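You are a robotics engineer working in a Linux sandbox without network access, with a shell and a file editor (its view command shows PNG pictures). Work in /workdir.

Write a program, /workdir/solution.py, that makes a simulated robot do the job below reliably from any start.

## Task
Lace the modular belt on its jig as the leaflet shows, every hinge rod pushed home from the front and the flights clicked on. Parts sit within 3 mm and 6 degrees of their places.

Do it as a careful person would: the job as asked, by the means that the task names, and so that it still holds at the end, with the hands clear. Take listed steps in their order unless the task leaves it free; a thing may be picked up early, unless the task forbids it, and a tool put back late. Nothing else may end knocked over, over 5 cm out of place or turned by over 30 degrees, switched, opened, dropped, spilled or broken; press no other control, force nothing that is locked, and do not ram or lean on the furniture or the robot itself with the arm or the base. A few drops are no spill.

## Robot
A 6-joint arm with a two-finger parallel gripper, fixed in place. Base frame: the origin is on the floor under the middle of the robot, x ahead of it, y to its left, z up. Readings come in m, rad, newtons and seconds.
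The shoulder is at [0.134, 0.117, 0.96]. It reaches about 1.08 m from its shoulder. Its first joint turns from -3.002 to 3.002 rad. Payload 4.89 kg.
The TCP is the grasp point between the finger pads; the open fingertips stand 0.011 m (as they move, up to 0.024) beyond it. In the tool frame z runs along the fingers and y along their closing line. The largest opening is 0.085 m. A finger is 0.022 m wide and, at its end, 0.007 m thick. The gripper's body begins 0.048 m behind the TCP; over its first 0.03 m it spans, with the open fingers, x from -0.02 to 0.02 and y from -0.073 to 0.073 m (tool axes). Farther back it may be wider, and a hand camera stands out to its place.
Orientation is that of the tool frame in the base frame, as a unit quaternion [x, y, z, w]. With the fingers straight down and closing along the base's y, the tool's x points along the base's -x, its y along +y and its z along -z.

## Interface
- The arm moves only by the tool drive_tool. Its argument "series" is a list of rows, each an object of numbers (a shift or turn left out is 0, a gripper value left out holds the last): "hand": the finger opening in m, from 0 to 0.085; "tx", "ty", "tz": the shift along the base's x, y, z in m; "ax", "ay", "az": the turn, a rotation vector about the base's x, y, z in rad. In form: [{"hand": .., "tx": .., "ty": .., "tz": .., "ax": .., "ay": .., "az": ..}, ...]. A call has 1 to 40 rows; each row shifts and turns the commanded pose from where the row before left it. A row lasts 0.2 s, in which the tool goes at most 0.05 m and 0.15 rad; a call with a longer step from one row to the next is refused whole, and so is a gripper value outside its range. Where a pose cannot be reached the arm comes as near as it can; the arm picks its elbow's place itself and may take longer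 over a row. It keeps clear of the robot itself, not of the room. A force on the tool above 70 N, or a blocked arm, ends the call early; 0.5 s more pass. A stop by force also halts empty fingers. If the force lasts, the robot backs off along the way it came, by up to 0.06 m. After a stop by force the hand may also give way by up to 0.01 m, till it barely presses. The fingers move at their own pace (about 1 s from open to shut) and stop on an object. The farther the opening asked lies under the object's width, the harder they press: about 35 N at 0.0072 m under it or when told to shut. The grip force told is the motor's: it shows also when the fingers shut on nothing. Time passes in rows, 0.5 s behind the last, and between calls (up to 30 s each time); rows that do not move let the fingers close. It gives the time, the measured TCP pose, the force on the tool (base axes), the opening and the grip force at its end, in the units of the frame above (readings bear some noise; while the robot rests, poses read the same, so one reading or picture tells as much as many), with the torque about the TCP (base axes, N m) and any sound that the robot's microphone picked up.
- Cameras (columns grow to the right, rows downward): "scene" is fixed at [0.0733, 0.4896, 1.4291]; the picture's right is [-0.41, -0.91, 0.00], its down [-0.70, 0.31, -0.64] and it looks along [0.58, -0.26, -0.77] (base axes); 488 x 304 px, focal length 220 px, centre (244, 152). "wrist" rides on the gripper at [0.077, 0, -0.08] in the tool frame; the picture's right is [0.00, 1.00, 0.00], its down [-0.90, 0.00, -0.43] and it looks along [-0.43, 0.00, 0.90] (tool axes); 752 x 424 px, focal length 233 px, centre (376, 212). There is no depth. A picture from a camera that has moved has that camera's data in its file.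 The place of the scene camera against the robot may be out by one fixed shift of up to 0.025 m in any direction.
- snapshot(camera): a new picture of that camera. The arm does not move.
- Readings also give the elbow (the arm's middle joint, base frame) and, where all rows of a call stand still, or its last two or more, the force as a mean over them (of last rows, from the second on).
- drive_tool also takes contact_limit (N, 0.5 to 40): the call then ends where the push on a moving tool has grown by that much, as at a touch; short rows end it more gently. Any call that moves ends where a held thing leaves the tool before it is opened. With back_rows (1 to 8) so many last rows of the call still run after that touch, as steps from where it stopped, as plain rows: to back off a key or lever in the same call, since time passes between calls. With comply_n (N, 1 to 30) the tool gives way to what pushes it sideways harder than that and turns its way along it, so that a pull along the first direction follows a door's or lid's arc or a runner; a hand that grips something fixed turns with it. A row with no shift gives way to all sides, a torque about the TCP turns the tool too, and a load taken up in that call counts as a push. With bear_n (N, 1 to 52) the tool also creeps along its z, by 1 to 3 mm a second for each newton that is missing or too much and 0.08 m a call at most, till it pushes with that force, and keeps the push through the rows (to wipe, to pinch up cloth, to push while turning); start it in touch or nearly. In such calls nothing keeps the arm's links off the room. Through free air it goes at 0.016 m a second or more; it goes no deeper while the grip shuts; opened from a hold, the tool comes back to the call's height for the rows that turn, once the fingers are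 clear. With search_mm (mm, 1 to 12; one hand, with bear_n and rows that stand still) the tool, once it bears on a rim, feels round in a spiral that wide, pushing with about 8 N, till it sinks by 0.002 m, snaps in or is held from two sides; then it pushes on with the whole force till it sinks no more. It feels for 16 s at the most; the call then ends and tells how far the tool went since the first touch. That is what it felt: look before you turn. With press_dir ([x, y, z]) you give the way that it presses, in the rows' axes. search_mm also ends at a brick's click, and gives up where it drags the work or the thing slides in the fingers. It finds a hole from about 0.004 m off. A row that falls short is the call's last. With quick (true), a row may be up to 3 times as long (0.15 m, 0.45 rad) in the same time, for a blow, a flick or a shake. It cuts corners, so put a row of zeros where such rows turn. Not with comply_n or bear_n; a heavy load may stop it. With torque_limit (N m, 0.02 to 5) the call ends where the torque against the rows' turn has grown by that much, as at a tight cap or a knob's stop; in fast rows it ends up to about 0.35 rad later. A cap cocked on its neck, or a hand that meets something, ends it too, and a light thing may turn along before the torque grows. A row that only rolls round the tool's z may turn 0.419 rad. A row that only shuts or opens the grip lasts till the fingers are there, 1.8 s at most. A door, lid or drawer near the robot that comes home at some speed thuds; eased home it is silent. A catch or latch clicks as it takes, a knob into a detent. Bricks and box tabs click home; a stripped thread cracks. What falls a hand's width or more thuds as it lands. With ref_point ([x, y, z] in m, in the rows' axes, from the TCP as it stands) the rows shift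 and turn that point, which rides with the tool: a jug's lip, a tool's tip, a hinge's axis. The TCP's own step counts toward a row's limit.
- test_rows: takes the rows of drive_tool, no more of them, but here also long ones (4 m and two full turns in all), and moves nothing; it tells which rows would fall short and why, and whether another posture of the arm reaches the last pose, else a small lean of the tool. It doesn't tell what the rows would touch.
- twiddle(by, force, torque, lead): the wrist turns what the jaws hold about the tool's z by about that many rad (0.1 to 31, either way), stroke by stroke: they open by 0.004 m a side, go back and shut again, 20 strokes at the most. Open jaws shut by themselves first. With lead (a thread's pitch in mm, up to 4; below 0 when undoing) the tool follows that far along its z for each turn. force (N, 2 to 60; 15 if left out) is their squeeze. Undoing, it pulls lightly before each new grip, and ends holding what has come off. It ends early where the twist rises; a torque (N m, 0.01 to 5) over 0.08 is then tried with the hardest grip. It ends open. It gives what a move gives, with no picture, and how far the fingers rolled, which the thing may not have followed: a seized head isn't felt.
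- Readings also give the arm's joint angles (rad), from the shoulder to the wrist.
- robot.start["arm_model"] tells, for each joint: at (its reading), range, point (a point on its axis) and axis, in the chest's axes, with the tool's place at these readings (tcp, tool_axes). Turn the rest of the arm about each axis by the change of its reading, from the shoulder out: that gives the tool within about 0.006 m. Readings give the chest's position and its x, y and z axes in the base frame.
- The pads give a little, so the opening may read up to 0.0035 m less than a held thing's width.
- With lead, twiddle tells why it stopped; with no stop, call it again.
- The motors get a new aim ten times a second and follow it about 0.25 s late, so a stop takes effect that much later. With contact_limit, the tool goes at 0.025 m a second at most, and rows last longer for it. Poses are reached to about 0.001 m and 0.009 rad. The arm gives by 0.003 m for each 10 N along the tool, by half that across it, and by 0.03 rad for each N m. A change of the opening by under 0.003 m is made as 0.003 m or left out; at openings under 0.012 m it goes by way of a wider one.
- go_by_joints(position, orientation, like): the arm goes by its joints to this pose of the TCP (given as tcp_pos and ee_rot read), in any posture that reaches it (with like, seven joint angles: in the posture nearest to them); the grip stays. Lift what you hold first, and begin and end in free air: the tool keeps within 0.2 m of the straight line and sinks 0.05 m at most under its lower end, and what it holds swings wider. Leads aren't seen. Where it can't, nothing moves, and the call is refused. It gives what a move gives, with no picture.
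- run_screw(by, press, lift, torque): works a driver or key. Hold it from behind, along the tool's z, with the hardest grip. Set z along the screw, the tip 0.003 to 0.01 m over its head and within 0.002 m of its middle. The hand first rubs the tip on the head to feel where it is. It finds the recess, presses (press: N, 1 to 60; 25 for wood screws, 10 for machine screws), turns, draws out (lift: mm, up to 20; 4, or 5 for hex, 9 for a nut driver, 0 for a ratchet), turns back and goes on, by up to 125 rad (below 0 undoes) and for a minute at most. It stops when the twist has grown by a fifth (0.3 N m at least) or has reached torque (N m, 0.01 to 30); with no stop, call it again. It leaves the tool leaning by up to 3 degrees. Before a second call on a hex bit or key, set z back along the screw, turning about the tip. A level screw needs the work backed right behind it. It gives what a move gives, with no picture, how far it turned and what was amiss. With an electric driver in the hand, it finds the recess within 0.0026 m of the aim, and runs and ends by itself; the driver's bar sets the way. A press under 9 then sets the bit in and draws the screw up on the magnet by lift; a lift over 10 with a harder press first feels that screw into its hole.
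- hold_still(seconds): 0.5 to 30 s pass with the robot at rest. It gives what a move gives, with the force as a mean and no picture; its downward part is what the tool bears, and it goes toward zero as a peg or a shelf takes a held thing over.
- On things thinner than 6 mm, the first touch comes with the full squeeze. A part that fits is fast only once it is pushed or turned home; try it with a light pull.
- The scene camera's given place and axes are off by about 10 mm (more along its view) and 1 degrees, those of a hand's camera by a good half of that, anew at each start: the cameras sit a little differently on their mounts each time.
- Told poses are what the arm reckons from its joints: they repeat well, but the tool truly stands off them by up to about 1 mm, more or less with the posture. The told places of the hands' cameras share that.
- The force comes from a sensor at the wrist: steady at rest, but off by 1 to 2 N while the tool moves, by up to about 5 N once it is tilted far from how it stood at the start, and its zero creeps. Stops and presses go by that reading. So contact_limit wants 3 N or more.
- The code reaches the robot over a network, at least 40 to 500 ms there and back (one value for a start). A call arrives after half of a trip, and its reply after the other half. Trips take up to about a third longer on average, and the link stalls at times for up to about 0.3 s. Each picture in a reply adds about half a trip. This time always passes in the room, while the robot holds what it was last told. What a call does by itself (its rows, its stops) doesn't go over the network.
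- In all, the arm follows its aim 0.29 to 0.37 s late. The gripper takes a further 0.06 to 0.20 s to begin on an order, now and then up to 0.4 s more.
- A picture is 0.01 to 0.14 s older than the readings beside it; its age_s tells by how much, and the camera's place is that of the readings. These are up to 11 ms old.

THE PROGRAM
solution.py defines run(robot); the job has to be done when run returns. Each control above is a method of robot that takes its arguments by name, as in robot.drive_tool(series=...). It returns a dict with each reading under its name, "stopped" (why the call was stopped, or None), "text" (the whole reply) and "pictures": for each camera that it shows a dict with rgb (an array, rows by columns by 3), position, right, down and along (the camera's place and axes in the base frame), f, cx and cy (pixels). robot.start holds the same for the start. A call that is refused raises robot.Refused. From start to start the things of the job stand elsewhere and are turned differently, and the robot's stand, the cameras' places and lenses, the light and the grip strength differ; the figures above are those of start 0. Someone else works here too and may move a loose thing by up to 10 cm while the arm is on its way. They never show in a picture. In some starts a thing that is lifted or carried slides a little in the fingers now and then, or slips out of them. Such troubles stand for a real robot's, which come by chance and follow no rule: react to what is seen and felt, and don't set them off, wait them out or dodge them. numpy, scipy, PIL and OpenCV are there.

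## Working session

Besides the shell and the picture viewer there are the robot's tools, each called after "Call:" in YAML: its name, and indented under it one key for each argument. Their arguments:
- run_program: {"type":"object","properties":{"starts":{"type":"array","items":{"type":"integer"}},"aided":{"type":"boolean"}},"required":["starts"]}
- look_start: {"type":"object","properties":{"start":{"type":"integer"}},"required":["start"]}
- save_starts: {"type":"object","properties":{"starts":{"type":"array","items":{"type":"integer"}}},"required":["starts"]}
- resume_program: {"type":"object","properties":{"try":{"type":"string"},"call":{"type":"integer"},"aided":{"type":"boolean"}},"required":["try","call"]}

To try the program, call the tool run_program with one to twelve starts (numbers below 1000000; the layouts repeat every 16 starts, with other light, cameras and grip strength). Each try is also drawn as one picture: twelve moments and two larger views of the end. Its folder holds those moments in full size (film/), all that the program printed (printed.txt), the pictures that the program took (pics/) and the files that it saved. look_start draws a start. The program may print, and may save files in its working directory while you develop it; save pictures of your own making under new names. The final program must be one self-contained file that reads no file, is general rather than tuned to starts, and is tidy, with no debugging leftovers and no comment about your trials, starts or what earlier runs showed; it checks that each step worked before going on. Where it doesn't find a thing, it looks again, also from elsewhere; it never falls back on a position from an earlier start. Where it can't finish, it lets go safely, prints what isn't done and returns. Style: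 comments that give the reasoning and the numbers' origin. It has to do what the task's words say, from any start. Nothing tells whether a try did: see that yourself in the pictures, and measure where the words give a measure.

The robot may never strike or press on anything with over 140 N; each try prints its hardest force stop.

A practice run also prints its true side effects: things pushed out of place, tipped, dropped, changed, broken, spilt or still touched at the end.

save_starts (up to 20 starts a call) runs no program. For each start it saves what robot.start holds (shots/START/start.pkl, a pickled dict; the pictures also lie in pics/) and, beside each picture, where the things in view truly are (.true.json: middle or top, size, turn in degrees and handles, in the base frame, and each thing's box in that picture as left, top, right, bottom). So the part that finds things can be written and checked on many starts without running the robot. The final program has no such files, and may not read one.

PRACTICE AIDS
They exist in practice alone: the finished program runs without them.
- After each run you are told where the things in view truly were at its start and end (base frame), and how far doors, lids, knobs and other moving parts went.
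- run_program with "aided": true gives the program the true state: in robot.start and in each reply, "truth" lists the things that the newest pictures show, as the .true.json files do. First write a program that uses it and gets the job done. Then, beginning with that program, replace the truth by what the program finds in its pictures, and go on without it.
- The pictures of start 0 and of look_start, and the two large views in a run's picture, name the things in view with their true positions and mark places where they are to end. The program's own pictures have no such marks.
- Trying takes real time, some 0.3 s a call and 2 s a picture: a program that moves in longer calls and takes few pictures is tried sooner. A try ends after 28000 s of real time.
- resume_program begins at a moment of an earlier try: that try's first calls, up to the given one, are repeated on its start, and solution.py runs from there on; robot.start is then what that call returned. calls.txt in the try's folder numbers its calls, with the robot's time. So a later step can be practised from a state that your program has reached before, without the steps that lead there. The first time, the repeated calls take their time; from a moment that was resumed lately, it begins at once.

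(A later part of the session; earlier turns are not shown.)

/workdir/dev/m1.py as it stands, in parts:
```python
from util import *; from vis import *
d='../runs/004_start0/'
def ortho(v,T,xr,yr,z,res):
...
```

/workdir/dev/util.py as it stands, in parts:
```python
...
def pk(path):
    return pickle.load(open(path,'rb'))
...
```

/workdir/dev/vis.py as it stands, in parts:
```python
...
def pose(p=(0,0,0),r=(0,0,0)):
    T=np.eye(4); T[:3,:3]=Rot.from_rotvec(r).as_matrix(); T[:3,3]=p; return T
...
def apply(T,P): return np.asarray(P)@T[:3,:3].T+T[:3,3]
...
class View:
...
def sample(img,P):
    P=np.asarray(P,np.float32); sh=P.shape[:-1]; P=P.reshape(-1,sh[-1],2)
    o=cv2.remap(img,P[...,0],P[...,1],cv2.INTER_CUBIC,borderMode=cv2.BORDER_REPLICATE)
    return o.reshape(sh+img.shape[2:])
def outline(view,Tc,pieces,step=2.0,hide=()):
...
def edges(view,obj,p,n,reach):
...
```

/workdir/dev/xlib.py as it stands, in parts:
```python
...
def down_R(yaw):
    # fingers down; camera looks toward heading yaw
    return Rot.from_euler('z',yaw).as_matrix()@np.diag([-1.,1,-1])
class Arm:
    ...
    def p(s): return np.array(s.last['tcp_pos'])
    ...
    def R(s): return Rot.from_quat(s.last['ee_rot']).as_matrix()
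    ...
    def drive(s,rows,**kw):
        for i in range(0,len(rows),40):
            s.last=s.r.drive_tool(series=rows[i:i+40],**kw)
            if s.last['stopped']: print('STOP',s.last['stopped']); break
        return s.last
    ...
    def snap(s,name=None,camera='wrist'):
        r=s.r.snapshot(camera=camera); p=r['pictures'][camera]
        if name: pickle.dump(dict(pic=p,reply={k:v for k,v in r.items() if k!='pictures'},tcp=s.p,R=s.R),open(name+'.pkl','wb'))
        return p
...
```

View /tmp/a.png

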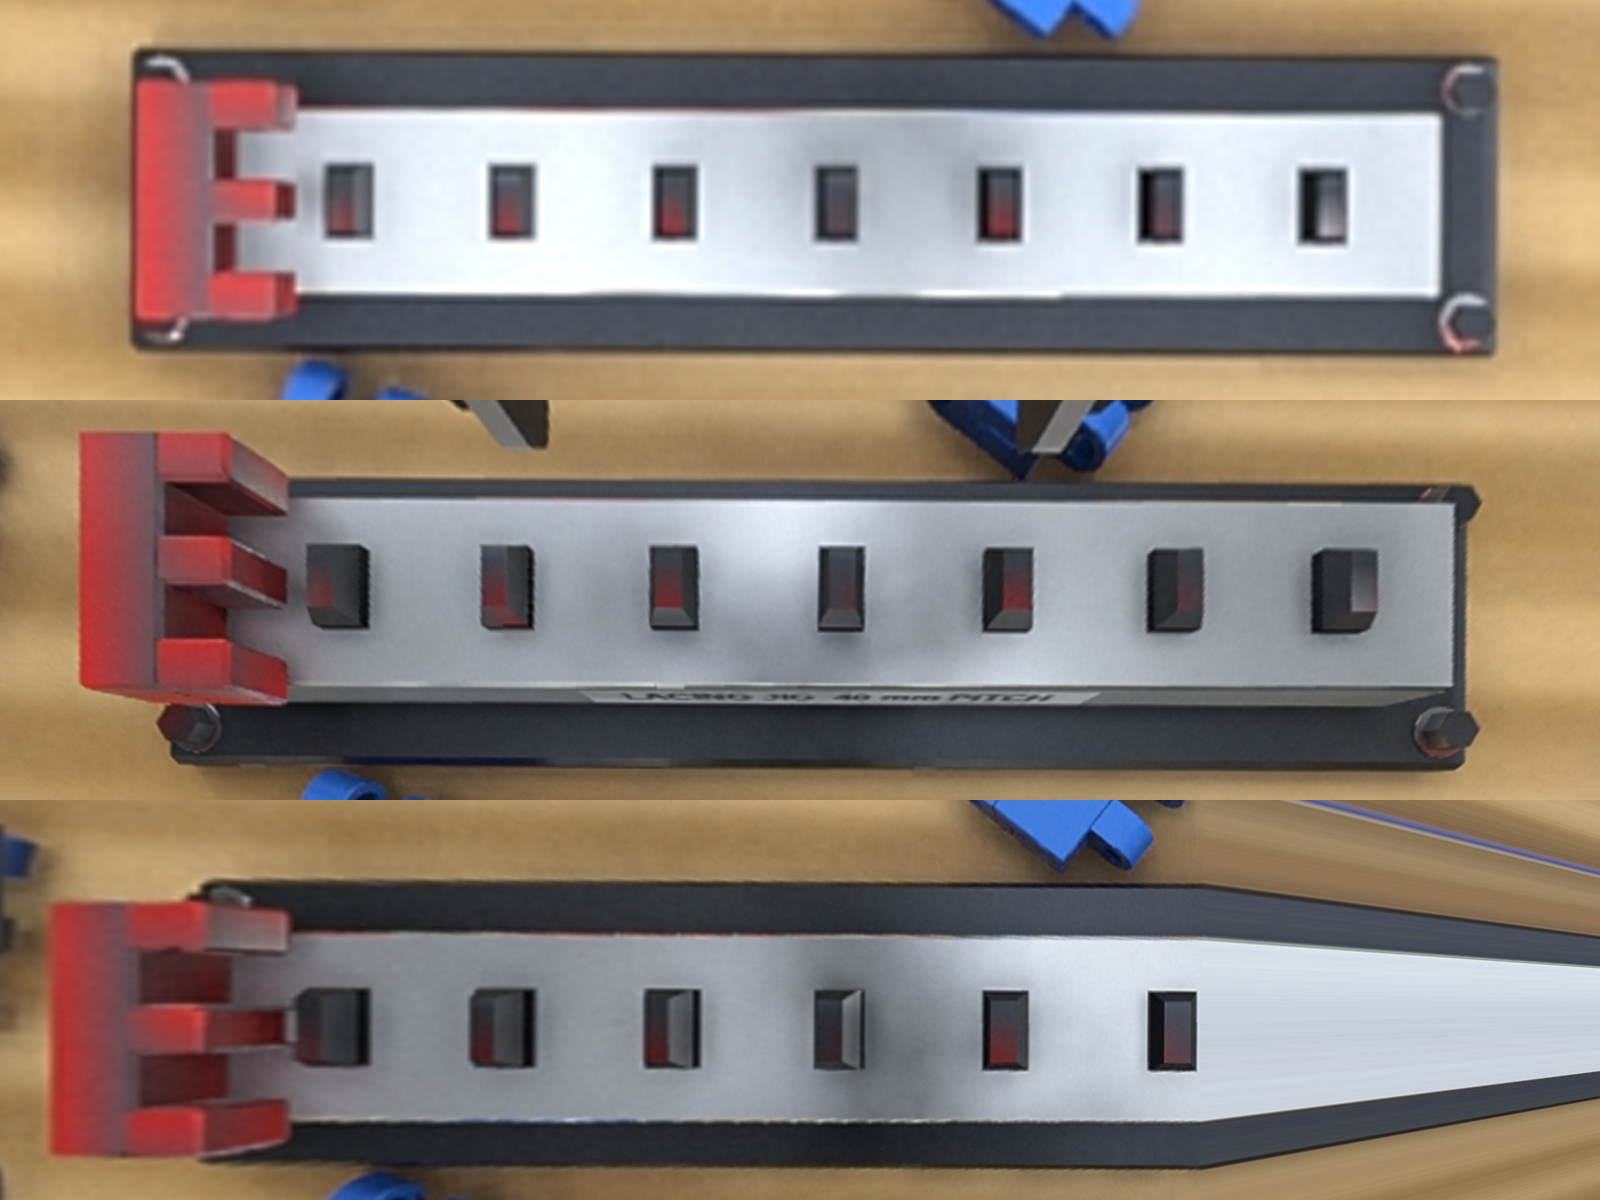

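View /tmp/b.png

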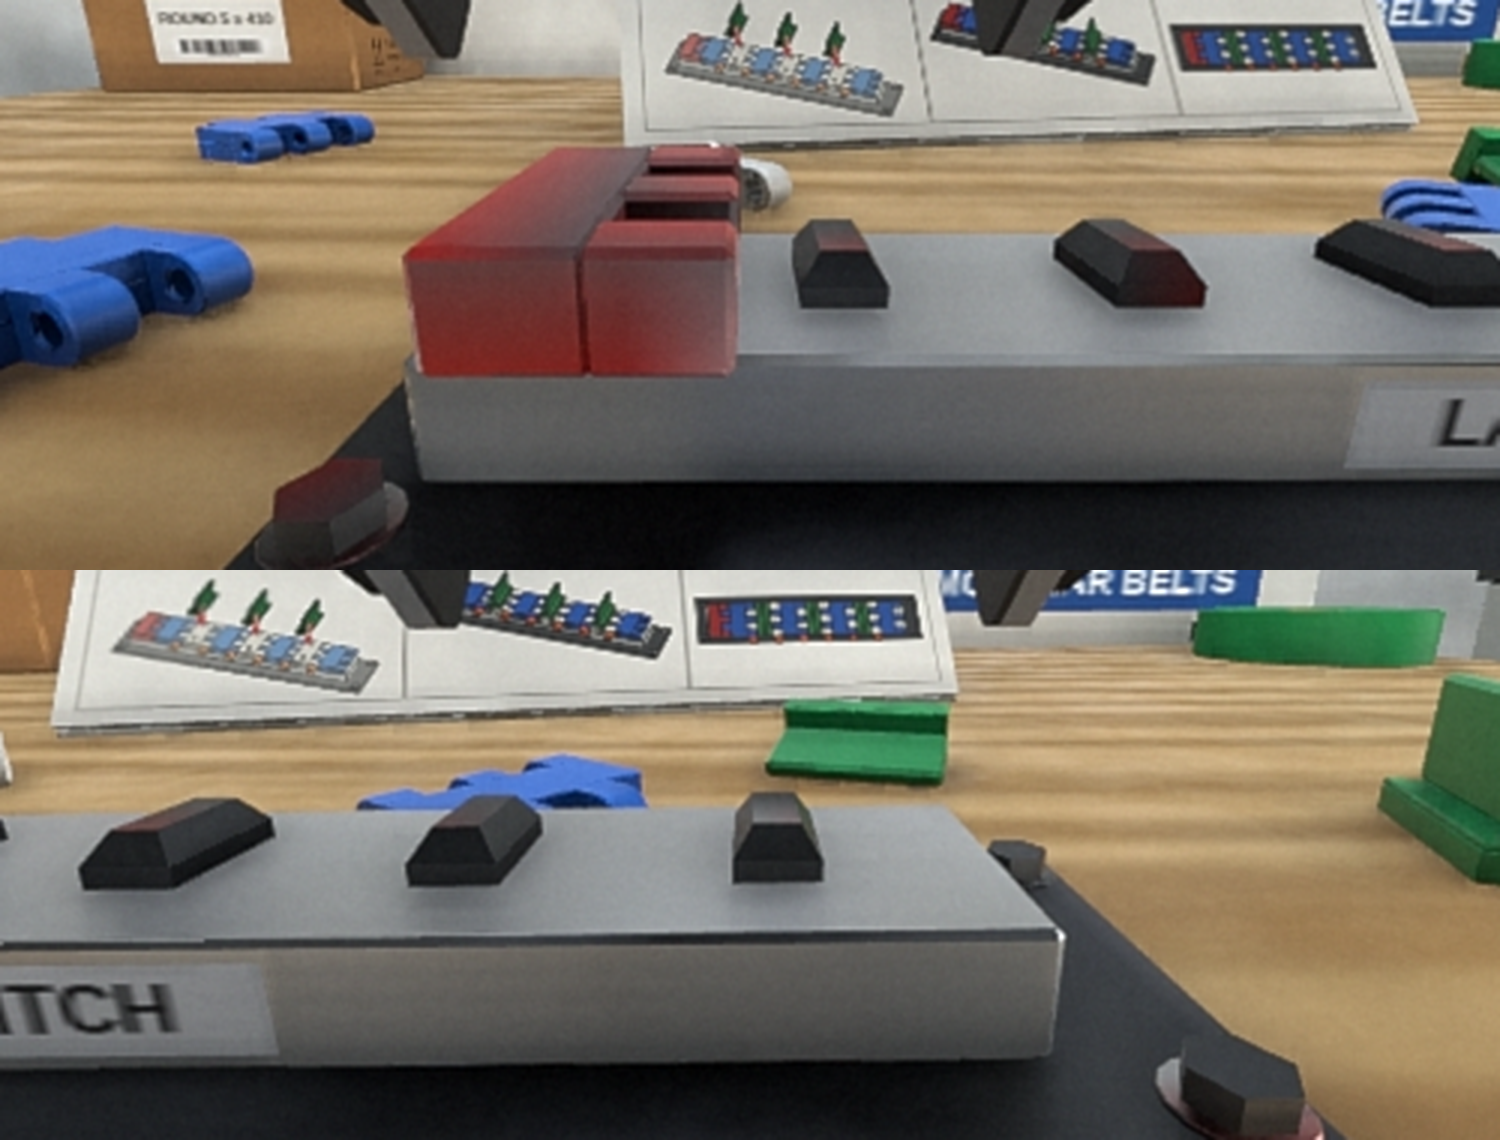

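```bash
cd /workdir/dev; cat > m2.py <<'EOF'
from util import *; from vis import *
d='../runs/004_start0/'
names=[f'jig_{k}' for k in range(15)]
P=[pk(d+n+'.pkl') for n in names]
views=[View(p['pic']) for p in P]
# finger mask: dark in all views
mx=np.max([v.rgb.max(2) for v in views],0)
F=(cv2.blur(mx,(3,3))<90).astype(np.uint8); F[:250]=0
F=cv2.dilate(F,np.ones((25,25),np.uint8)).astype(np.float32)
for v in views:
    v.blocked=F
    g=v.rgb[...,1]; v.dark=np.clip((0.85-g/cv2.morphologyEx(g,cv2.MORPH_CLOSE,np.ones((41,41),np.uint8)))/0.3,0,1)
    r,g,b=v.rgb.transpose(2,0,1); v.notwood=np.clip((b/(r+1)-0.6)/0.3,0,1)
    v.red=np.clip((r/(g+b+1)-0.6)/0.4,0,1)
D0=dict(pitch=40,bx=5.5,by=9.5,h1=2.5,tx=2.5,ty=6.5,h2=7,px0=-188,px1=165,py=38,pz=-18,tz=-24)
keys=['bx','by','h1','tx','ty','h2','px0','px1','py','pz','tz','pitch']
def teeth(D):
    t=np.vstack([box(-D['bx'],D['bx'],-D['by'],D['by'],0,D['h1']),box(-D['tx'],D['tx'],-D['ty'],D['ty'],D['h2'],D['h2'])[::2]])
    return [t+[(k-3)*D['pitch']*MM,0,0] for k in range(7)]
def plate(D): return [box(D['px0'],D['px1'],-D['py'],D['py'],D['tz'],D['pz'])]
red=[box(-173,-137,-28,28,0,14)]; bed=[box(-173,150,-23,23,-18,0)]
bolts=[box(x-8,x+8,y-8,y+8,-18,-10) for x in (-178,157) for y in (-29,29)]
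x=np.r_[0.5015+0.0065,0.4495-0.007,0.764,0,0,np.radians(-44.7),np.zeros(6),[D0[k] for k in keys],0,1.0,0]
def unpack(x):
    D=dict(D0); D.update(zip(keys,x[12:])); return pose(x[:3],x[3:6]),pose(x[6:9],x[9:12]),D
for it,reach in enumerate((8,6,4,3,2,2,1.5)):
    T,M,D=unpack(x); obs=[]
    for v in views:
        Tc=inv(v.told@M)@T
        for fn,obj,hide in ((teeth,v.dark,red),(plate,v.notwood,red+bed+bolts)):
            if fn is plate and it<3: continue
            o=outline(v,Tc,fn(D),2 if fn is teeth else 6,hide)
            if not len(o): continue
            dd,ok=edges(v,obj,o[:,3:5],o[:,5:7],reach); o=o[ok]; obs.append((v,fn,o,((o[:,3:5]*o[:,5:7]).sum(1)+dd[ok])))
    x0=x.copy()
    def res(x,split=False):
        T,M,D=unpack(x); out=[]
        for v,fn,o,m in obs:
            V=np.vstack(fn(D)); X=V[o[:,0].astype(int)]*(1-o[:,2:3])+V[o[:,1].astype(int)]*o[:,2:3]
            q=(v.pix(apply(inv(v.told@M)@T,X))-v.c)*x[-2]; q=q*(1+x[-1]*(q**2).sum(1,keepdims=True)/v.f**2)+v.c
            out.append((q*o[:,5:7]).sum(1)+x[-3]-m)
        if split: return out
        return np.r_[np.concatenate(out),(x[12:-3]-x0[12:-3])*(30 if it<3 else 0.3),(x[-4]-40)*1e3,(x[-2:]-[1,0])*(1e5 if it<5 else 1)]
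    x=least_squares(res,x,loss='soft_l1',f_scale=0.3,x_scale='jac').x
    r=res(x); print(it,len(r),np.median(abs(r)).round(3),x[:3].round(4),np.degrees(x[3:6]).round(2),(x[6:9]*1e3).round(2),np.degrees(x[9:12]).round(2),x[-3:].round(4))
    if it==4: xs=x.copy(); print({k:round(v,2) for k,v in unpack(x)[2].items()})
print({k:round(v,2) for k,v in unpack(x)[2].items()})
print([np.median(abs(r)).round(2) for r in res(x,True)])
np.save('x0.npy',xs)
EOF
time python3 m2.py
```

```text
0 2611 0.196 [0.5101 0.438  0.7654] [  0.21  -0.1  -45.11] [-4.16 -0.76 -2.86] [ 0.2  -0.17  0.31] [-0.1151  1.     -0.    ]
1 3624 0.15 [0.5101 0.4378 0.7653] [  0.21  -0.1  -45.1 ] [-4.35 -0.79 -2.97] [ 0.25 -0.17  0.3 ] [-0.132  1.     0.   ]
2 3624 0.151 [0.5101 0.4378 0.7653] [  0.21  -0.1  -45.09] [-4.34 -0.78 -2.97] [ 0.25 -0.17  0.3 ] [-0.1456  1.      0.    ]
3 5133 0.175 [0.5101 0.4378 0.7653] [ 2.00e-02 -3.00e-02 -4.51e+01] [-4.34 -0.78 -2.98] [ 0.25 -0.18  0.29] [-0.13  1.    0.  ]
4 5143 0.159 [0.5101 0.4378 0.7653] [-4.000e-02 -0.000e+00 -4.508e+01] [-4.36 -0.86 -2.95] [ 0.22 -0.17  0.28] [-0.2135  1.      0.    ]
{'pitch': np.float64(40.0), 'bx': np.float64(5.56), 'by': np.float64(9.59), 'h1': np.float64(3.15), 'tx': np.float64(3.12), 'ty': np.float64(6.85), 'h2': np.float64(6.95), 'px0': np.float64(-185.26), 'px1': np.float64(155.32), 'py': np.float64(40.05), 'pz': np.float64(-17.93), 'tz': np.float64(-22.04)}
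5 5177 0.162 [0.5101 0.4377 0.765 ] [-4.000e-02 -0.000e+00 -4.508e+01] [-4.35 -1.2  -3.54] [ 0.13 -0.18  0.28] [-2.8210e-01  1.0062e+00 -1.0000e-04]
6 5203 0.159 [0.5101 0.4378 0.765 ] [ -0.05   0.   -45.08] [-4.35 -1.2  -3.51] [ 0.13 -0.18  0.28] [-2.934e-01  1.006e+00 -2.000e-04]
{'pitch': np.float64(40.0), 'bx': np.float64(5.62), 'by': np.float64(9.64), 'h1': np.float64(3.09), 'tx': np.float64(3.09), 'ty': np.float64(6.92), 'h2': np.float64(7.03), 'px0': np.float64(-185.23), 'px1': np.float64(154.91), 'py': np.float64(40.0), 'pz': np.float64(-17.73), 'tz': np.float64(-22.27)}
[np.float64(0.1), np.float64(0.32), np.float64(0.22), np.float64(0.16), np.float64(0.1), np.float64(0.22), np.float64(0.1), np.float64(0.17), np.float64(0.15), np.float64(0.12), np.float64(0.16), np.float64(0.14), np.float64(0.15), np.float64(0.14), np.float64(0.11), np.float64(0.11), np.float64(0.16), np.float64(0.15), np.float64(0.27), np.float64(0.26), np.float64(0.15), np.float64(0.1), np.float64(0.24), np.float64(0.32), np.float64(0.2), np.float64(0.34), np.float64(0.16), np.float64(0.11), np.float64(0.18), np.float64(0.27)]
real	0m5.316s
user	0m7.607s
sys	0m0.221s
```

```bash
cd /workdir/dev; cat > m3.py <<'EOF'
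from util import *; from vis import *
np.set_printoptions(suppress=True,linewidth=200)
d='../runs/004_start0/'
xs=np.load('x0.npy'); M=pose(xs[6:9],xs[9:12])
mx=np.max([pk(d+f'jig_{k}.pkl')['pic']['rgb'].max(2) for k in range(15)],0)
F=(cv2.blur(mx,(3,3))<90).astype(np.uint8); F[:250]=0
F=cv2.dilate(F,np.ones((25,25),np.uint8)).astype(np.float32)
def ramp(x,a,b): return np.clip((x-a)/(b-a),0,1)
def load(n):
    v=View(pk(d+n+'.pkl')['pic']); v.blocked=F; r,g,b=v.rgb.transpose(2,0,1)+4
    v.o=dict(blue=ramp((b-r)/(b+r),0.1,0.45),white=ramp(b/r,0.65,0.9),green=ramp((g-r)/(g+r),0.05,0.35),orange=ramp((r-g)/(r+g),0.17,0.3))
    return v
def lathe(prof,axis,n=16):
    a=np.arange(n)*2*np.pi/n
    P=np.array([[r*np.cos(t),r*np.sin(t),h] for h,r in prof for t in a])
    return (P if axis=='z' else P[:,[0,2,1]])*MM
def knuckle(s,y0,y1,D):
    a=np.linspace(-np.pi/2,np.pi/2,13)
    prof=[(D['kx']+D['kr']*np.cos(t),7+7*np.sin(t)) for t in a]+[(10,0),(10,14)]
    return np.array([[s*x,y,z] for x,z in prof for y in (y0,y1)])*MM
def module(D):
    p=[box(-D['bx'],D['bx'],-D['w'],D['w'],0,14),knuckle(1,-D['k0'],D['k0'],D)]
    for s in (1,-1):
        p+=[knuckle(1,s*D['k3'],s*D['w'],D),knuckle(-1,s*D['k1'],s*D['k2'],D)]
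    return p
def studded(D):
    return module(D)+[lathe([(14,D['sr']),(D['s1'],D['sr']),(D['s2'],D['sr2'])],'z')+[0,s*D['sy']*MM,0] for s in (1,-1)]
def rod(D):
    return [lathe([(-D['hl'],D['hr']-1),(-D['hl']+1,D['hr']),(-1,D['hr']),(0,D['hr']-1)],'y'),lathe([(-1,D['r']),(D['l1'],D['r']),(D['l2'],D['r2'])],'y')]
def flight(D):
    c=D['c']
    return [box(-D['bx'],D['bx'],-D['w'],D['w'],0,D['bh']),np.vstack([box(-D['t'],D['t'],-D['w']+c,D['w']-c,3,D['h']-c),box(-D['t']+c,D['t']-c,-D['w'],D['w'],3,D['h']-c),box(-D['t']+c,D['t']-c,-D['w']+c,D['w']-c,3,D['h'])])]
def go(names,fn,D0,col,T0):
    views=[load(n) for n in names.split()]; keys=list(D0)
    x=np.r_[np.zeros(6),list(D0.values()),0]; xi=x.copy()
    un=lambda x:(T0@pose(x[:3],x[3:6]),dict(zip(keys,x[6:])))
    for it,reach in enumerate((6,4,3,2,2,1.5)):
        T,D=un(x); obs=[]
        for v in views:
            o=outline(v,inv(v.told@M)@T,fn(D),1.5); dd,ok=edges(v,v.o[col],o[:,3:5],o[:,5:7],reach); o=o[ok]; obs.append((v,o,(o[:,3:5]*o[:,5:7]).sum(1)+dd[ok]))
        def res(x):
            T,D=un(x); V=np.vstack(fn(D)); out=[]
            for v,o,m in obs:
                X=V[o[:,0].astype(int)]*(1-o[:,2:3])+V[o[:,1].astype(int)]*o[:,2:3]
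                out.append((v.pix(apply(inv(v.told@M)@T,X))*o[:,5:7]).sum(1)+x[-1]-m)
            return np.r_[np.concatenate(out),(x[6:]-xi[6:])*(30 if it<2 else 0.2),x[3:6]*30]
        x=least_squares(res,x,loss='soft_l1',f_scale=0.3,x_scale='jac').x
    r=res(x);T,D=un(x); print(names,len(r),np.median(abs(r)).round(2),T[:3,3].round(4),Rot.from_matrix(T[:3,:3]).as_euler('xyz',degrees=True).round(1),'bias',x[-1].round(2)); print('   ',{k:float(round(v,2)) for k,v in D.items()})
    return T
Z=lambda p,y:pose(p,[0,0,np.radians(y)])
Dm=dict(bx=12,w=28,kx=20,kr=7,k0=5.2,k1=6,k2=16.4,k3=17.2)
go('mod_0 mod_1 mod_2 mod_3 mod_4',module,Dm,'blue',Z([0.425,0.845,0.74],-68))
T=go('stud_0 stud_1 stud_2 stud_3',studded,dict(Dm,sr=3,s1=17.5,s2=19.5,sr2=1.5,sy=18),'white',Z([0.263,0.589,0.74],-43))
for c in ([0.59,0.2,0.7586],[0.609,0.172,0.7586]):
    go('rod_0 rod_1 rod_2 rod_3 rod_4 rod_5',rod,dict(hl=13,hr=5.5,r=2.7,l1=51,l2=56,r2=0.8),'orange',Z(c,-56)@pose([0,-0.0215,0]))
go('fl_0 fl_1 fl_2',flight,dict(bx=10,w=28,bh=7,t=3,h=37,c=1),'green',Z([0.784,0.144,0.74],-61))
# bore
v=load('stud_2'); X,Zz=np.meshgrid(np.arange(-0.03,0.03,0.00005),np.arange(0.022,-0.002,-0.00005))
im=sample(v.rgb,v.pix(apply(inv(v.told@M)@T,np.stack([X,np.full_like(X,-0.028),Zz],-1)))).clip(0,255).astype(np.uint8)
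for r in (3,4,5): cv2.circle(im,(1000,300),r*20,(255,0,0),1)
Image.fromarray(im).save('/tmp/a.png')
EOF
time python3 m3.py
```

```text
mod_0 mod_1 mod_2 mod_3 mod_4 1449 0.32 [0.4263 0.8442 0.7417] [  0.1  -0.1 -67.7] bias -0.09
    {'bx': 11.74, 'w': 27.66, 'kx': 19.86, 'kr': 7.05, 'k0': 5.21, 'k1': 6.46, 'k2': 16.16, 'k3': 17.28}
stud_0 stud_1 stud_2 stud_3 1453 0.27 [0.2638 0.5886 0.7416] [ -0.1   0.1 -43.1] bias 0.21
    {'bx': 11.74, 'w': 27.64, 'kx': 19.99, 'kr': 6.89, 'k0': 5.17, 'k1': 6.48, 'k2': 16.13, 'k3': 17.41, 'sr': 2.92, 's1': 17.65, 's2': 19.33, 'sr2': 1.75, 'sy': 17.95}
rod_0 rod_1 rod_2 rod_3 rod_4 rod_5 987 0.25 [0.573  0.1875 0.7602] [  0.   -4.4 -56.1] bias -0.1
    {'hl': 12.77, 'hr': 5.61, 'r': 2.85, 'l1': 51.55, 'l2': 56.11, 'r2': 1.03}
rod_0 rod_1 rod_2 rod_3 rod_4 rod_5 1012 0.21 [0.5919 0.1594 0.7602] [ -0.2   1.8 -56.2] bias -0.06
    {'hl': 12.79, 'hr': 5.56, 'r': 2.83, 'l1': 52.3, 'l2': 56.15, 'r2': 0.99}
fl_0 fl_1 fl_2 628 0.2 [0.7848 0.143  0.7414] [  0.1  -0.2 -61.5] bias -0.22
    {'bx': 9.84, 'w': 27.72, 'bh': 8.73, 't': 2.81, 'h': 37.05, 'c': 1.44}
real	0m3.505s
user	0m5.180s
sys	0m0.194s
```

View /tmp/a.png

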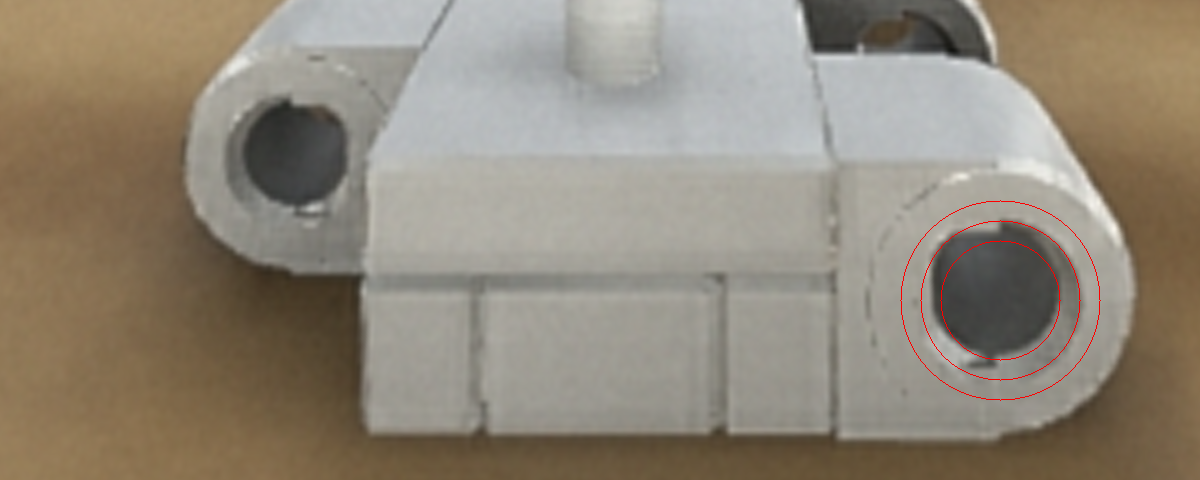

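```bash
cd /workdir
cat dev/xlib.py > solution.py; cat >> solution.py <<'EOF'
def run(robot):
    A=Arm(robot)
    def show(tag):
        L=A.last; print(tag,np.round(A.p*1e3,1),'w',L['grip_width'],'g',L['grasp_force'],'F',L['force'],'T',L['ft_torque'],{k:v for k,v in L.items() if k in('sound','sounds','heard')},(L['stopped'] or '')[:60])
    def fine(p,R):
        A.go(p,R); A.go(p,R)
    J=np.array([0.5101,0.4378,0.764]); yaw=np.radians(-45.08); u=np.array([np.cos(yaw),np.sin(yaw),0]); v=np.array([-u[1],u[0],0]); z=np.array([0,0,1.])
    A.go([0.5,0.3,0.9],down_R(np.radians(45)))
    p0=A.p; R0=A.R; cmd=np.zeros(3)
    for d in [(0,0,0)]*2+[(0.3,0,0)]*4+[(-0.3,0,0)]*4+[(0,0,0.3)]*3+[(0,0,-0.3)]*3+[(0,2,0),(0,-2,0),(0,20,0),(0,-20,0),(0,0,20),(0,0,-20),(30,0,0),(-30,0,0),(0,0,0)]:
        A.drive([dict(tx=d[0]/1e3,ty=d[1]/1e3,tz=d[2]/1e3)]); cmd+=d; print(d,np.round((A.p-p0)*1e3-cmd,1),np.round(np.degrees(Rot.from_matrix(A.R@R0.T).as_rotvec()),2))
    c=0
    for a in (0.1,0.1,0.1,-0.1,-0.1,-0.1,1,-1,5,-5):
        A.drive([dict(az=float(np.radians(a)))]); c+=a; print('az',a,np.round((A.p-p0)*1e3-cmd,1),np.round(np.degrees(Rot.from_matrix(A.R@R0.T).as_rotvec())-[0,0,c],2))
    for k,(c,y) in enumerate((([0.604,0.446],97),([0.486,0.637],-89))):
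        y=np.radians(y-180 if y>0 else y+180); R=down_R(y); c=np.array(c+[0.763])
        A.go(c+z*0.08,R,hand=0.075); fine(c+z*0.03,R); A.snap(f'pre{k}'); A.go(c,R,step=0.01); A.drive([dict(hand=0.0)]); show('grip'); A.snap(f'grip{k}')
        A.go(c+z*0.07,R,step=0.02); show('lift'); A.snap(f'hold{k}')
        t=J+u*(k-3)*0.04+z*0.023; R=down_R(yaw+np.pi)
        A.go(t+z*0.05,R); fine(t+z*0.018,R); A.snap(f'over{k}'); show('over')
        for i in range(10):
            A.drive([dict(tz=-0.002)],contact_limit=8); show('down')
            if A.last['stopped']: break
        A.snap(f'down{k}')
        A.drive([dict(hand=0.07)]); show('open'); A.go(A.p+z*0.06,R); A.snap(f'after{k}'); print([t for t in A.r.snapshot(camera='wrist')['truth'] if 'module' in t['name'] and t['centre'][2]>0.76])
    print(A.last['text'])
EOF
```

```text
(no output)
```

Call:
run_program:
  starts: [0]
  aided: true

```text
start 0: the program ran to its end; ended at 101 s after 92 calls; force stops 0; side effects: none; picture: runs/005_start0/film.png
truly, at the start (base frame, m): plain belt module middle [0.371, 0.47, 0.747], turned 27.0 degrees; studded belt module middle [0.486, 0.637, 0.75], turned -89.0 degrees; plain belt module middle [0.339, 0.652, 0.747], turned -61.0 degrees; studded belt module middle [0.263, 0.589, 0.75], turned -43.0 degrees; plain belt module middle [0.425, 0.845, 0.747], turned -68.0 degrees; studded belt module middle [0.415, 0.377, 0.75], turned -97.0 degrees; plain belt module middle [0.604, 0.446, 0.747], turned 97.0 degrees; hinge rod middle [0.571, 0.229, 0.759], turned -56.0 degrees; hinge rod middle [0.59, 0.2, 0.759], turned -56.0 degrees; hinge rod middle [0.609, 0.172, 0.759], turned -56.0 degrees; hinge rod middle [0.628, 0.144, 0.759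], turned -56.0 degrees; hinge rod middle [0.647, 0.116, 0.759], turned -56.0 degrees; hinge rod middle [0.666, 0.088, 0.759], turned -56.0 degrees; belt flight middle [0.715, 0.428, 0.747], turned -152.0 degrees; belt flight middle [0.754, 0.282, 0.758], turned -70.0 degrees; belt flight middle [0.784, 0.144, 0.758], turned -61.0 degrees
truly, at the end (base frame, m): plain belt module middle [0.371, 0.47, 0.747], turned 27.0 degrees; studded belt module middle [0.486, 0.637, 0.75], turned -89.0 degrees; plain belt module middle [0.339, 0.652, 0.747], turned -61.0 degrees; studded belt module middle [0.263, 0.589, 0.75], turned -43.0 degrees; plain belt module middle [0.425, 0.845, 0.747], turned -68.0 degrees; studded belt module middle [0.415, 0.377, 0.75], turned -97.0 degrees; plain belt module middle [0.548, 0.478, 0.753], turned 14.0 degrees; hinge rod middle [0.571, 0.229, 0.759], turned -56.0 degrees; hinge rod middle [0.59, 0.2, 0.759], turned -56.0 degrees; hinge rod middle [0.609, 0.172, 0.759], turned -56.0 degrees; belt flight middle [0.715, 0.428, 0.747], turned -152.0 degrees; leaflet middle [0.753, 0.675, 0.873], turned -35.0 degrees; rod rest middle [0.623, 0.161, 0.75], turned -56.0 degrees
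.486 0.637 0.793] err mm [  46.  -162.9   19. ] deg [  0.71  -0.3  127.06] F [0.0, 0.8, -0.1] t 77.3 pics []
go [0.486 0.637 0.763] err mm [  46.1 -162.9   47.8] deg [  0.81  -0.99 126.55] F [0.1, 0.7, -0.2] t 78.7 pics []
grip [532.  474.  810.8] w 0.0 g 26.9 F [0.3, 0.8, -0.2] T [-0.1, 0.04, 0.0] {} 
go [0.486 0.637 0.833] err mm [  46.9 -163.6  -22.1] deg [  1.11  -0.89 126.55] F [0.1, 0.8, 0.2] t 82.2 pics []
lift [532.9 473.4 810.9] w 0.0 g 26.6 F [0.1, 0.8, 0.2] T [-0.12, 0.01, 0.0] {} 
go [0.4536 0.4944 0.837 ] err mm [ 79.3 -21.  -26.1] deg [ 1.2  -0.36 82.64] F [0.1, 0.7, 0.0] t 83.6 pics []
go [0.4536 0.4944 0.805 ] err mm [ 79.1 -21.6   6.6] deg [ 1.58 -0.11 82.63] F [0.4, 0.5, -0.2] t 84.7 pics []
go [0.4536 0.4944 0.805 ] err mm [ 79.6 -22.7   6.5] deg [ 1.58 -0.11 82.63] F [-0.2, 0.5, 0.0] t 85.8 pics []
over [533.2 471.7 811.5] w 0.0 g 26.7 F [-0.2, 0.5, 0.0] T [-0.08, -0.01, 0.0] {} 
down [533.1 472.1 809.6] w 0.0 g 26.7 F [0.0, 0.2, 0.1] T [-0.04, 0.02, 0.01] {} 
down [533.2 472.2 807.4] w 0.0 g 26.9 F [-0.2, 0.6, 0.1] T [-0.1, -0.03, 0.01] {} 
down [533.1 472.2 805.3] w 0.0 g 26.8 F [-0.1, 0.5, 0.0] T [-0.07, 0.0, 0.01] {} 
down [532.8 472.  803.4] w 0.0 g 27.1 F [0.3, 0.3, -0.1] T [-0.04, 0.04, 0.01] {} 
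down [533.2 472.1 801.2] w 0.0 g 26.7 F [0.4, 0.2, 0.0] T [-0.03, 0.07, 0.01] {} 
down [533.  471.9 799.2] w 0.0 g 26.4 F [0.1, 0.6, 0.2] T [-0.08, 0.02, 0.02] {} 
down [532.8 472.  797.2] w 0.0 g 27.0 F [0.0, 0.3, 0.1] T [-0.05, -0.01, 0.01] {} 
down [533.  472.1 795.2] w 0.0 g 26.9 F [0.0, 0.8, 0.1] T [-0.12, -0.01, 0.01] {} 
down [533.  472.  793.3] w 0.0 g 26.5 F [0.3, 0.7, -0.2] T [-0.11, 0.03, 0.01] {} 
down [533.  472.  791.4] w 0.0 g 27.3 F [0.4, 0.7, 0.1] T [-0.1, 0.07, 0.01] {} 
open [532.9 471.9 791.4] w 0.0703 g 0.0 F [0.3, 0.8, 0.0] T [-0.12, 0.05, 0.01] {} 
go [0.5329 0.4719 0.8514] err mm [  0.9  -0.5 -59.9] deg [ 1.58 -0.11 82.63] F [0.1, 0.4, 0.2] t 100.4 pics []
[]
t: 100.4
tcp_pos: [0.5338, 0.4714, 0.7915]
ee_rot: [0.947, 0.322, -0.004, -0.012]
force: [0.1, 0.4, 0.2]
ft_torque: [-0.07, 0.01, 0.0]
grip_width: 0.0703
grasp_force: 0.0
joint angles: [0.571, 0.663, 0.0, 1.637, 2.299, 1.545, 3.056]
elbow: [0.2759, 0.147, 1.2951]
out of reach, approached as far as the arm can: row 1 (row 1: joint 6 at its end (1 is at the shoulder); short by 0.005 m and 0.122 rad)
joints allow a turn about the tool's z of: [0.0, -6.109]
chest position: [-0.0001, -0.0001, 0.9599]
chest axes: [[1.0, 0.0, 0.0], [0.0, 1.0, 0.0], [0.0, 0.0, 1.0]]
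```

```bash
cd /workdir; cut -c1-330 runs/005_start0/printed.txt | grep -v '^go' | head -90; tail -3 runs/005_start0/calls.txt
```

```text
(0, 0, 0) [ 0.  -0.1  0.1] [ 0.19 -0.17  0.11]
(0, 0, 0) [ 0.1 -0.1  0. ] [ 0.19 -0.17  0.11]
(0.3, 0, 0) [ 0.5 -0.6  0.1] [ 0.19 -0.17  0.11]
(0.3, 0, 0) [ 0.2 -0.6  0.1] [ 0.19 -0.17  0.11]
(0.3, 0, 0) [-0.2 -0.6  0.1] [ 0.19 -0.17  0.11]
(0.3, 0, 0) [-0.5 -0.6  0.1] [ 0.19 -0.17  0.11]
(-0.3, 0, 0) [-0.1 -0.6  0.1] [ 0.19 -0.17  0.11]
(-0.3, 0, 0) [ 0.1 -0.6  0.1] [ 0.19 -0.17  0.11]
(-0.3, 0, 0) [ 0.5 -0.6  0.1] [ 0.19 -0.17  0.11]
(-0.3, 0, 0) [ 0.7 -0.6  0.1] [ 0.19 -0.17  0.11]
(0, 0, 0.3) [ 0.7 -0.6 -0.2] [ 0.19 -0.17  0.11]
(0, 0, 0.3) [ 0.8 -0.6 -0.5] [ 0.19 -0.17  0.11]
(0, 0, 0.3) [ 0.1  0.  -0.1] [ 0.19 -0.17  0.11]
(0, 0, -0.3) [ 0.4 -0.1  0.1] [ 0.19 -0.17  0.11]
(0, 0, -0.3) [ 0.1 -0.2 -0.5] [ 0.19 -0.17  0.11]
(0, 0, -0.3) [ 0.1 -0.2  0.2] [ 0.19 -0.17  0.11]
(0, 2, 0) [ 0.  -0.2  0.2] [ 0.19 -0.17  0.11]
(0, -2, 0) [ 0.2 -0.3  0. ] [ 0.19 -0.17  0.11]
(0, 20, 0) [-0.3 -0.6  0.1] [ 0.04 -0.11  0.11]
(0, -20, 0) [0.1 0.1 0.1] [ 0.19 -0.17  0.11]
(0, 0, 20) [-0.3 -0.7  0. ] [ 0.19 -0.17  0.11]
(0, 0, -20) [-0.3 -0.5  0.3] [ 0.04 -0.11  0.11]
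(30, 0, 0) [ 0.6 -0.3 -0.1] [ 0.04 -0.11  0.11]
(-30, 0, 0) [ 0.2 -0.4 -0.5] [ 0.09 -0.21  0.11]
(0, 0, 0) [ 0.2 -0.3 -0.4] [ 0.19 -0.17  0.11]
az 0.1 [ 0.2 -0.3 -0.4] [ 0.19 -0.17  0.01]
az 0.1 [ 0.2 -0.3 -0.4] [ 0.19 -0.17 -0.09]
az 0.1 [ 0.2 -0.3 -0.4] [ 0.19 -0.17 -0.19]
az -0.1 [ 0.2 -0.3 -0.4] [ 0.19 -0.17 -0.09]
az -0.1 [ 0.2 -0.3 -0.4] [ 0.19 -0.17  0.01]
az -0.1 [ 0.2 -0.3 -0.4] [ 0.19 -0.17  0.11]
az 1 [ 0.2 -0.3 -0.4] [ 0.2  -0.17  0.13]
az -1 [ 0.2 -0.3 -0.4] [ 0.19 -0.17  0.15]
az 5 [ 0.2 -0.3 -0.4] [ 0.2  -0.16 -0.23]
az -5 [ 0.2 -0.3 -0.4] [ 0.19 -0.17 -0.  ]
grip [604.1 446.8 768.2] w 0.0559 g 34.9 F [-3.4, 0.1, 10.6] T [-0.17, 0.37, -0.04] {} 
lift [603.8 445.5 828.1] w 0.0559 g 34.7 F [0.1, 0.3, -0.8] T [-0.04, 0.01, -0.02] {} 
over [531.  475.9 831.2] w 0.0559 g 34.6 F [0.3, 0.6, -0.4] T [-0.06, 0.04, -0.01] {} 
down [531.  475.7 829.3] w 0.0559 g 34.3 F [0.5, 0.7, -0.6] T [-0.09, 0.08, 0.0] {} 
down [530.8 475.6 827.2] w 0.0559 g 34.6 F [0.2, 0.4, 0.0] T [-0.05, 0.02, 0.0] {} 
down [530.9 475.5 824.9] w 0.0559 g 35.0 F [0.2, 0.4, -0.4] T [-0.07, 0.02, 0.0] {} 
down [530.9 475.8 822.6] w 0.0559 g 34.0 F [0.2, 0.3, -0.2] T [-0.05, 0.03, 0.0] {} 
down [530.7 475.8 820.9] w 0.0559 g 34.7 F [0.4, 0.4, -0.3] T [-0.07, 0.05, 0.0] {} 
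down [530.8 475.6 818.6] w 0.0559 g 34.2 F [0.0, 0.6, 0.2] T [-0.1, -0.01, 0.0] {} 
down [530.9 475.6 816.7] w 0.0559 g 34.4 F [0.5, 0.1, -0.1] T [-0.02, 0.08, 0.0] {} 
down [530.9 475.6 815.1] w 0.0559 g 34.3 F [0.2, 0.6, -0.4] T [-0.09, 0.01, 0.0] {} 
down [530.8 475.6 812.9] w 0.0559 g 34.4 F [0.5, 0.6, -0.4] T [-0.09, 0.07, 0.01] {} 
down [530.6 475.6 811.1] w 0.0559 g 34.4 F [0.5, 0.4, -0.5] T [-0.06, 0.08, 0.01] {} 
open [530.6 475.6 811. ] w 0.0701 g 0.0 F [0.4, 0.6, -0.1] T [-0.09, 0.06, 0.01] {} 
[]
grip [532.  474.  810.8] w 0.0 g 26.9 F [0.3, 0.8, -0.2] T [-0.1, 0.04, 0.0] {} 
lift [532.9 473.4 810.9] w 0.0 g 26.6 F [0.1, 0.8, 0.2] T [-0.12, 0.01, 0.0] {} 
over [533.2 471.7 811.5] w 0.0 g 26.7 F [-0.2, 0.5, 0.0] T [-0.08, -0.01, 0.0] {} 
down [533.1 472.1 809.6] w 0.0 g 26.7 F [0.0, 0.2, 0.1] T [-0.04, 0.02, 0.01] {} 
down [533.2 472.2 807.4] w 0.0 g 26.9 F [-0.2, 0.6, 0.1] T [-0.1, -0.03, 0.01] {} 
down [533.1 472.2 805.3] w 0.0 g 26.8 F [-0.1, 0.5, 0.0] T [-0.07, 0.0, 0.01] {} 
down [532.8 472.  803.4] w 0.0 g 27.1 F [0.3, 0.3, -0.1] T [-0.04, 0.04, 0.01] {} 
down [533.2 472.1 801.2] w 0.0 g 26.7 F [0.4, 0.2, 0.0] T [-0.03, 0.07, 0.01] {} 
down [533.  471.9 799.2] w 0.0 g 26.4 F [0.1, 0.6, 0.2] T [-0.08, 0.02, 0.02] {} 
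down [532.8 472.  797.2] w 0.0 g 27.0 F [0.0, 0.3, 0.1] T [-0.05, -0.01, 0.01] {} 
down [533.  472.1 795.2] w 0.0 g 26.9 F [0.0, 0.8, 0.1] T [-0.12, -0.01, 0.01] {} 
down [533.  472.  793.3] w 0.0 g 26.5 F [0.3, 0.7, -0.2] T [-0.11, 0.03, 0.01] {} 
down [533.  472.  791.4] w 0.0 g 27.3 F [0.4, 0.7, 0.1] T [-0.1, 0.07, 0.01] {} 
open [532.9 471.9 791.4] w 0.0703 g 0.0 F [0.3, 0.8, 0.0] T [-0.12, 0.05, 0.01] {} 
[]
t: 100.4
tcp_pos: [0.5338, 0.4714, 0.7915]
ee_rot: [0.947, 0.322, -0.004, -0.012]
force: [0.1, 0.4, 0.2]
ft_torque: [-0.07, 0.01, 0.0]
grip_width: 0.0703
grasp_force: 0.0
joint angles: [0.571, 0.663, 0.0, 1.637, 2.299, 1.545, 3.056]
elbow: [0.2759, 0.147, 1.2951]
out of reach, approached as far as the arm can: row 1 (row 1: joint 6 at its end (1 is at the shoulder); short by 0.005 m and 0.122 rad)
joints allow a turn about the tool's z of: [0.0, -6.109]
chest position: [-0.0001, -0.0001, 0.9599]
chest axes: [[1.0, 0.0, 0.0], [0.0, 1.0, 0.0], [0.0, 0.0, 1.0]]
90 100.4 s drive_tool
91 100.6 s snapshot
92 100.9 s snapshot
```

```bash
cd /workdir
cd dev; cat > m4.py <<'EOF'
from util import *; from vis import *
d='../runs/004_start0/'
xs=np.load('x0.npy'); M=pose(xs[6:9],xs[9:12])
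ims=[]
for w,tip in ((85,11),(56,20),(20,24),(11,24)):
    P=pk(d+f'fing_{w}.pkl'); v=View(P['pic']); T=np.eye(4); T[:3,:3]=P['R']; T[:3,3]=P['tcp']
    Tc=inv(v.told@M)@T
    im=(255*(v.rgb/255)**0.55).astype(np.uint8); im=cv2.resize(im,None,fx=2,fy=2,interpolation=cv2.INTER_CUBIC)
    h=w/2
    pcs=[box(-11,11,h,h+7.5,tip-38,tip), box(-13.5,13.5,h+7,h+20,tip-50,tip-22),box(-20,20,-38,38,-78,-48)]
    for V in pcs:
        uv=(v.pix(apply(Tc,V))+0.5)*2-0.5
        cv2.polylines(im,[np.round(cv2.convexHull(uv.astype(np.float32))*16).astype(np.int32)],True,(255,0,0),1,cv2.LINE_AA,4)
    ims.append(im[440:,:])
Image.fromarray(np.vstack(ims)).save('/tmp/a.png')
print((inv(T)@v.told).round(4))
EOF
python3 m4.py
```

```text
[[-1.500e-03 -9.039e-01 -4.277e-01  7.660e-02]
 [ 1.000e+00 -1.400e-03 -4.000e-04 -5.000e-04]
 [-3.000e-04 -4.277e-01  9.039e-01 -8.100e-02]
 [ 0.000e+00  0.000e+00  0.000e+00  1.000e+00]]
```

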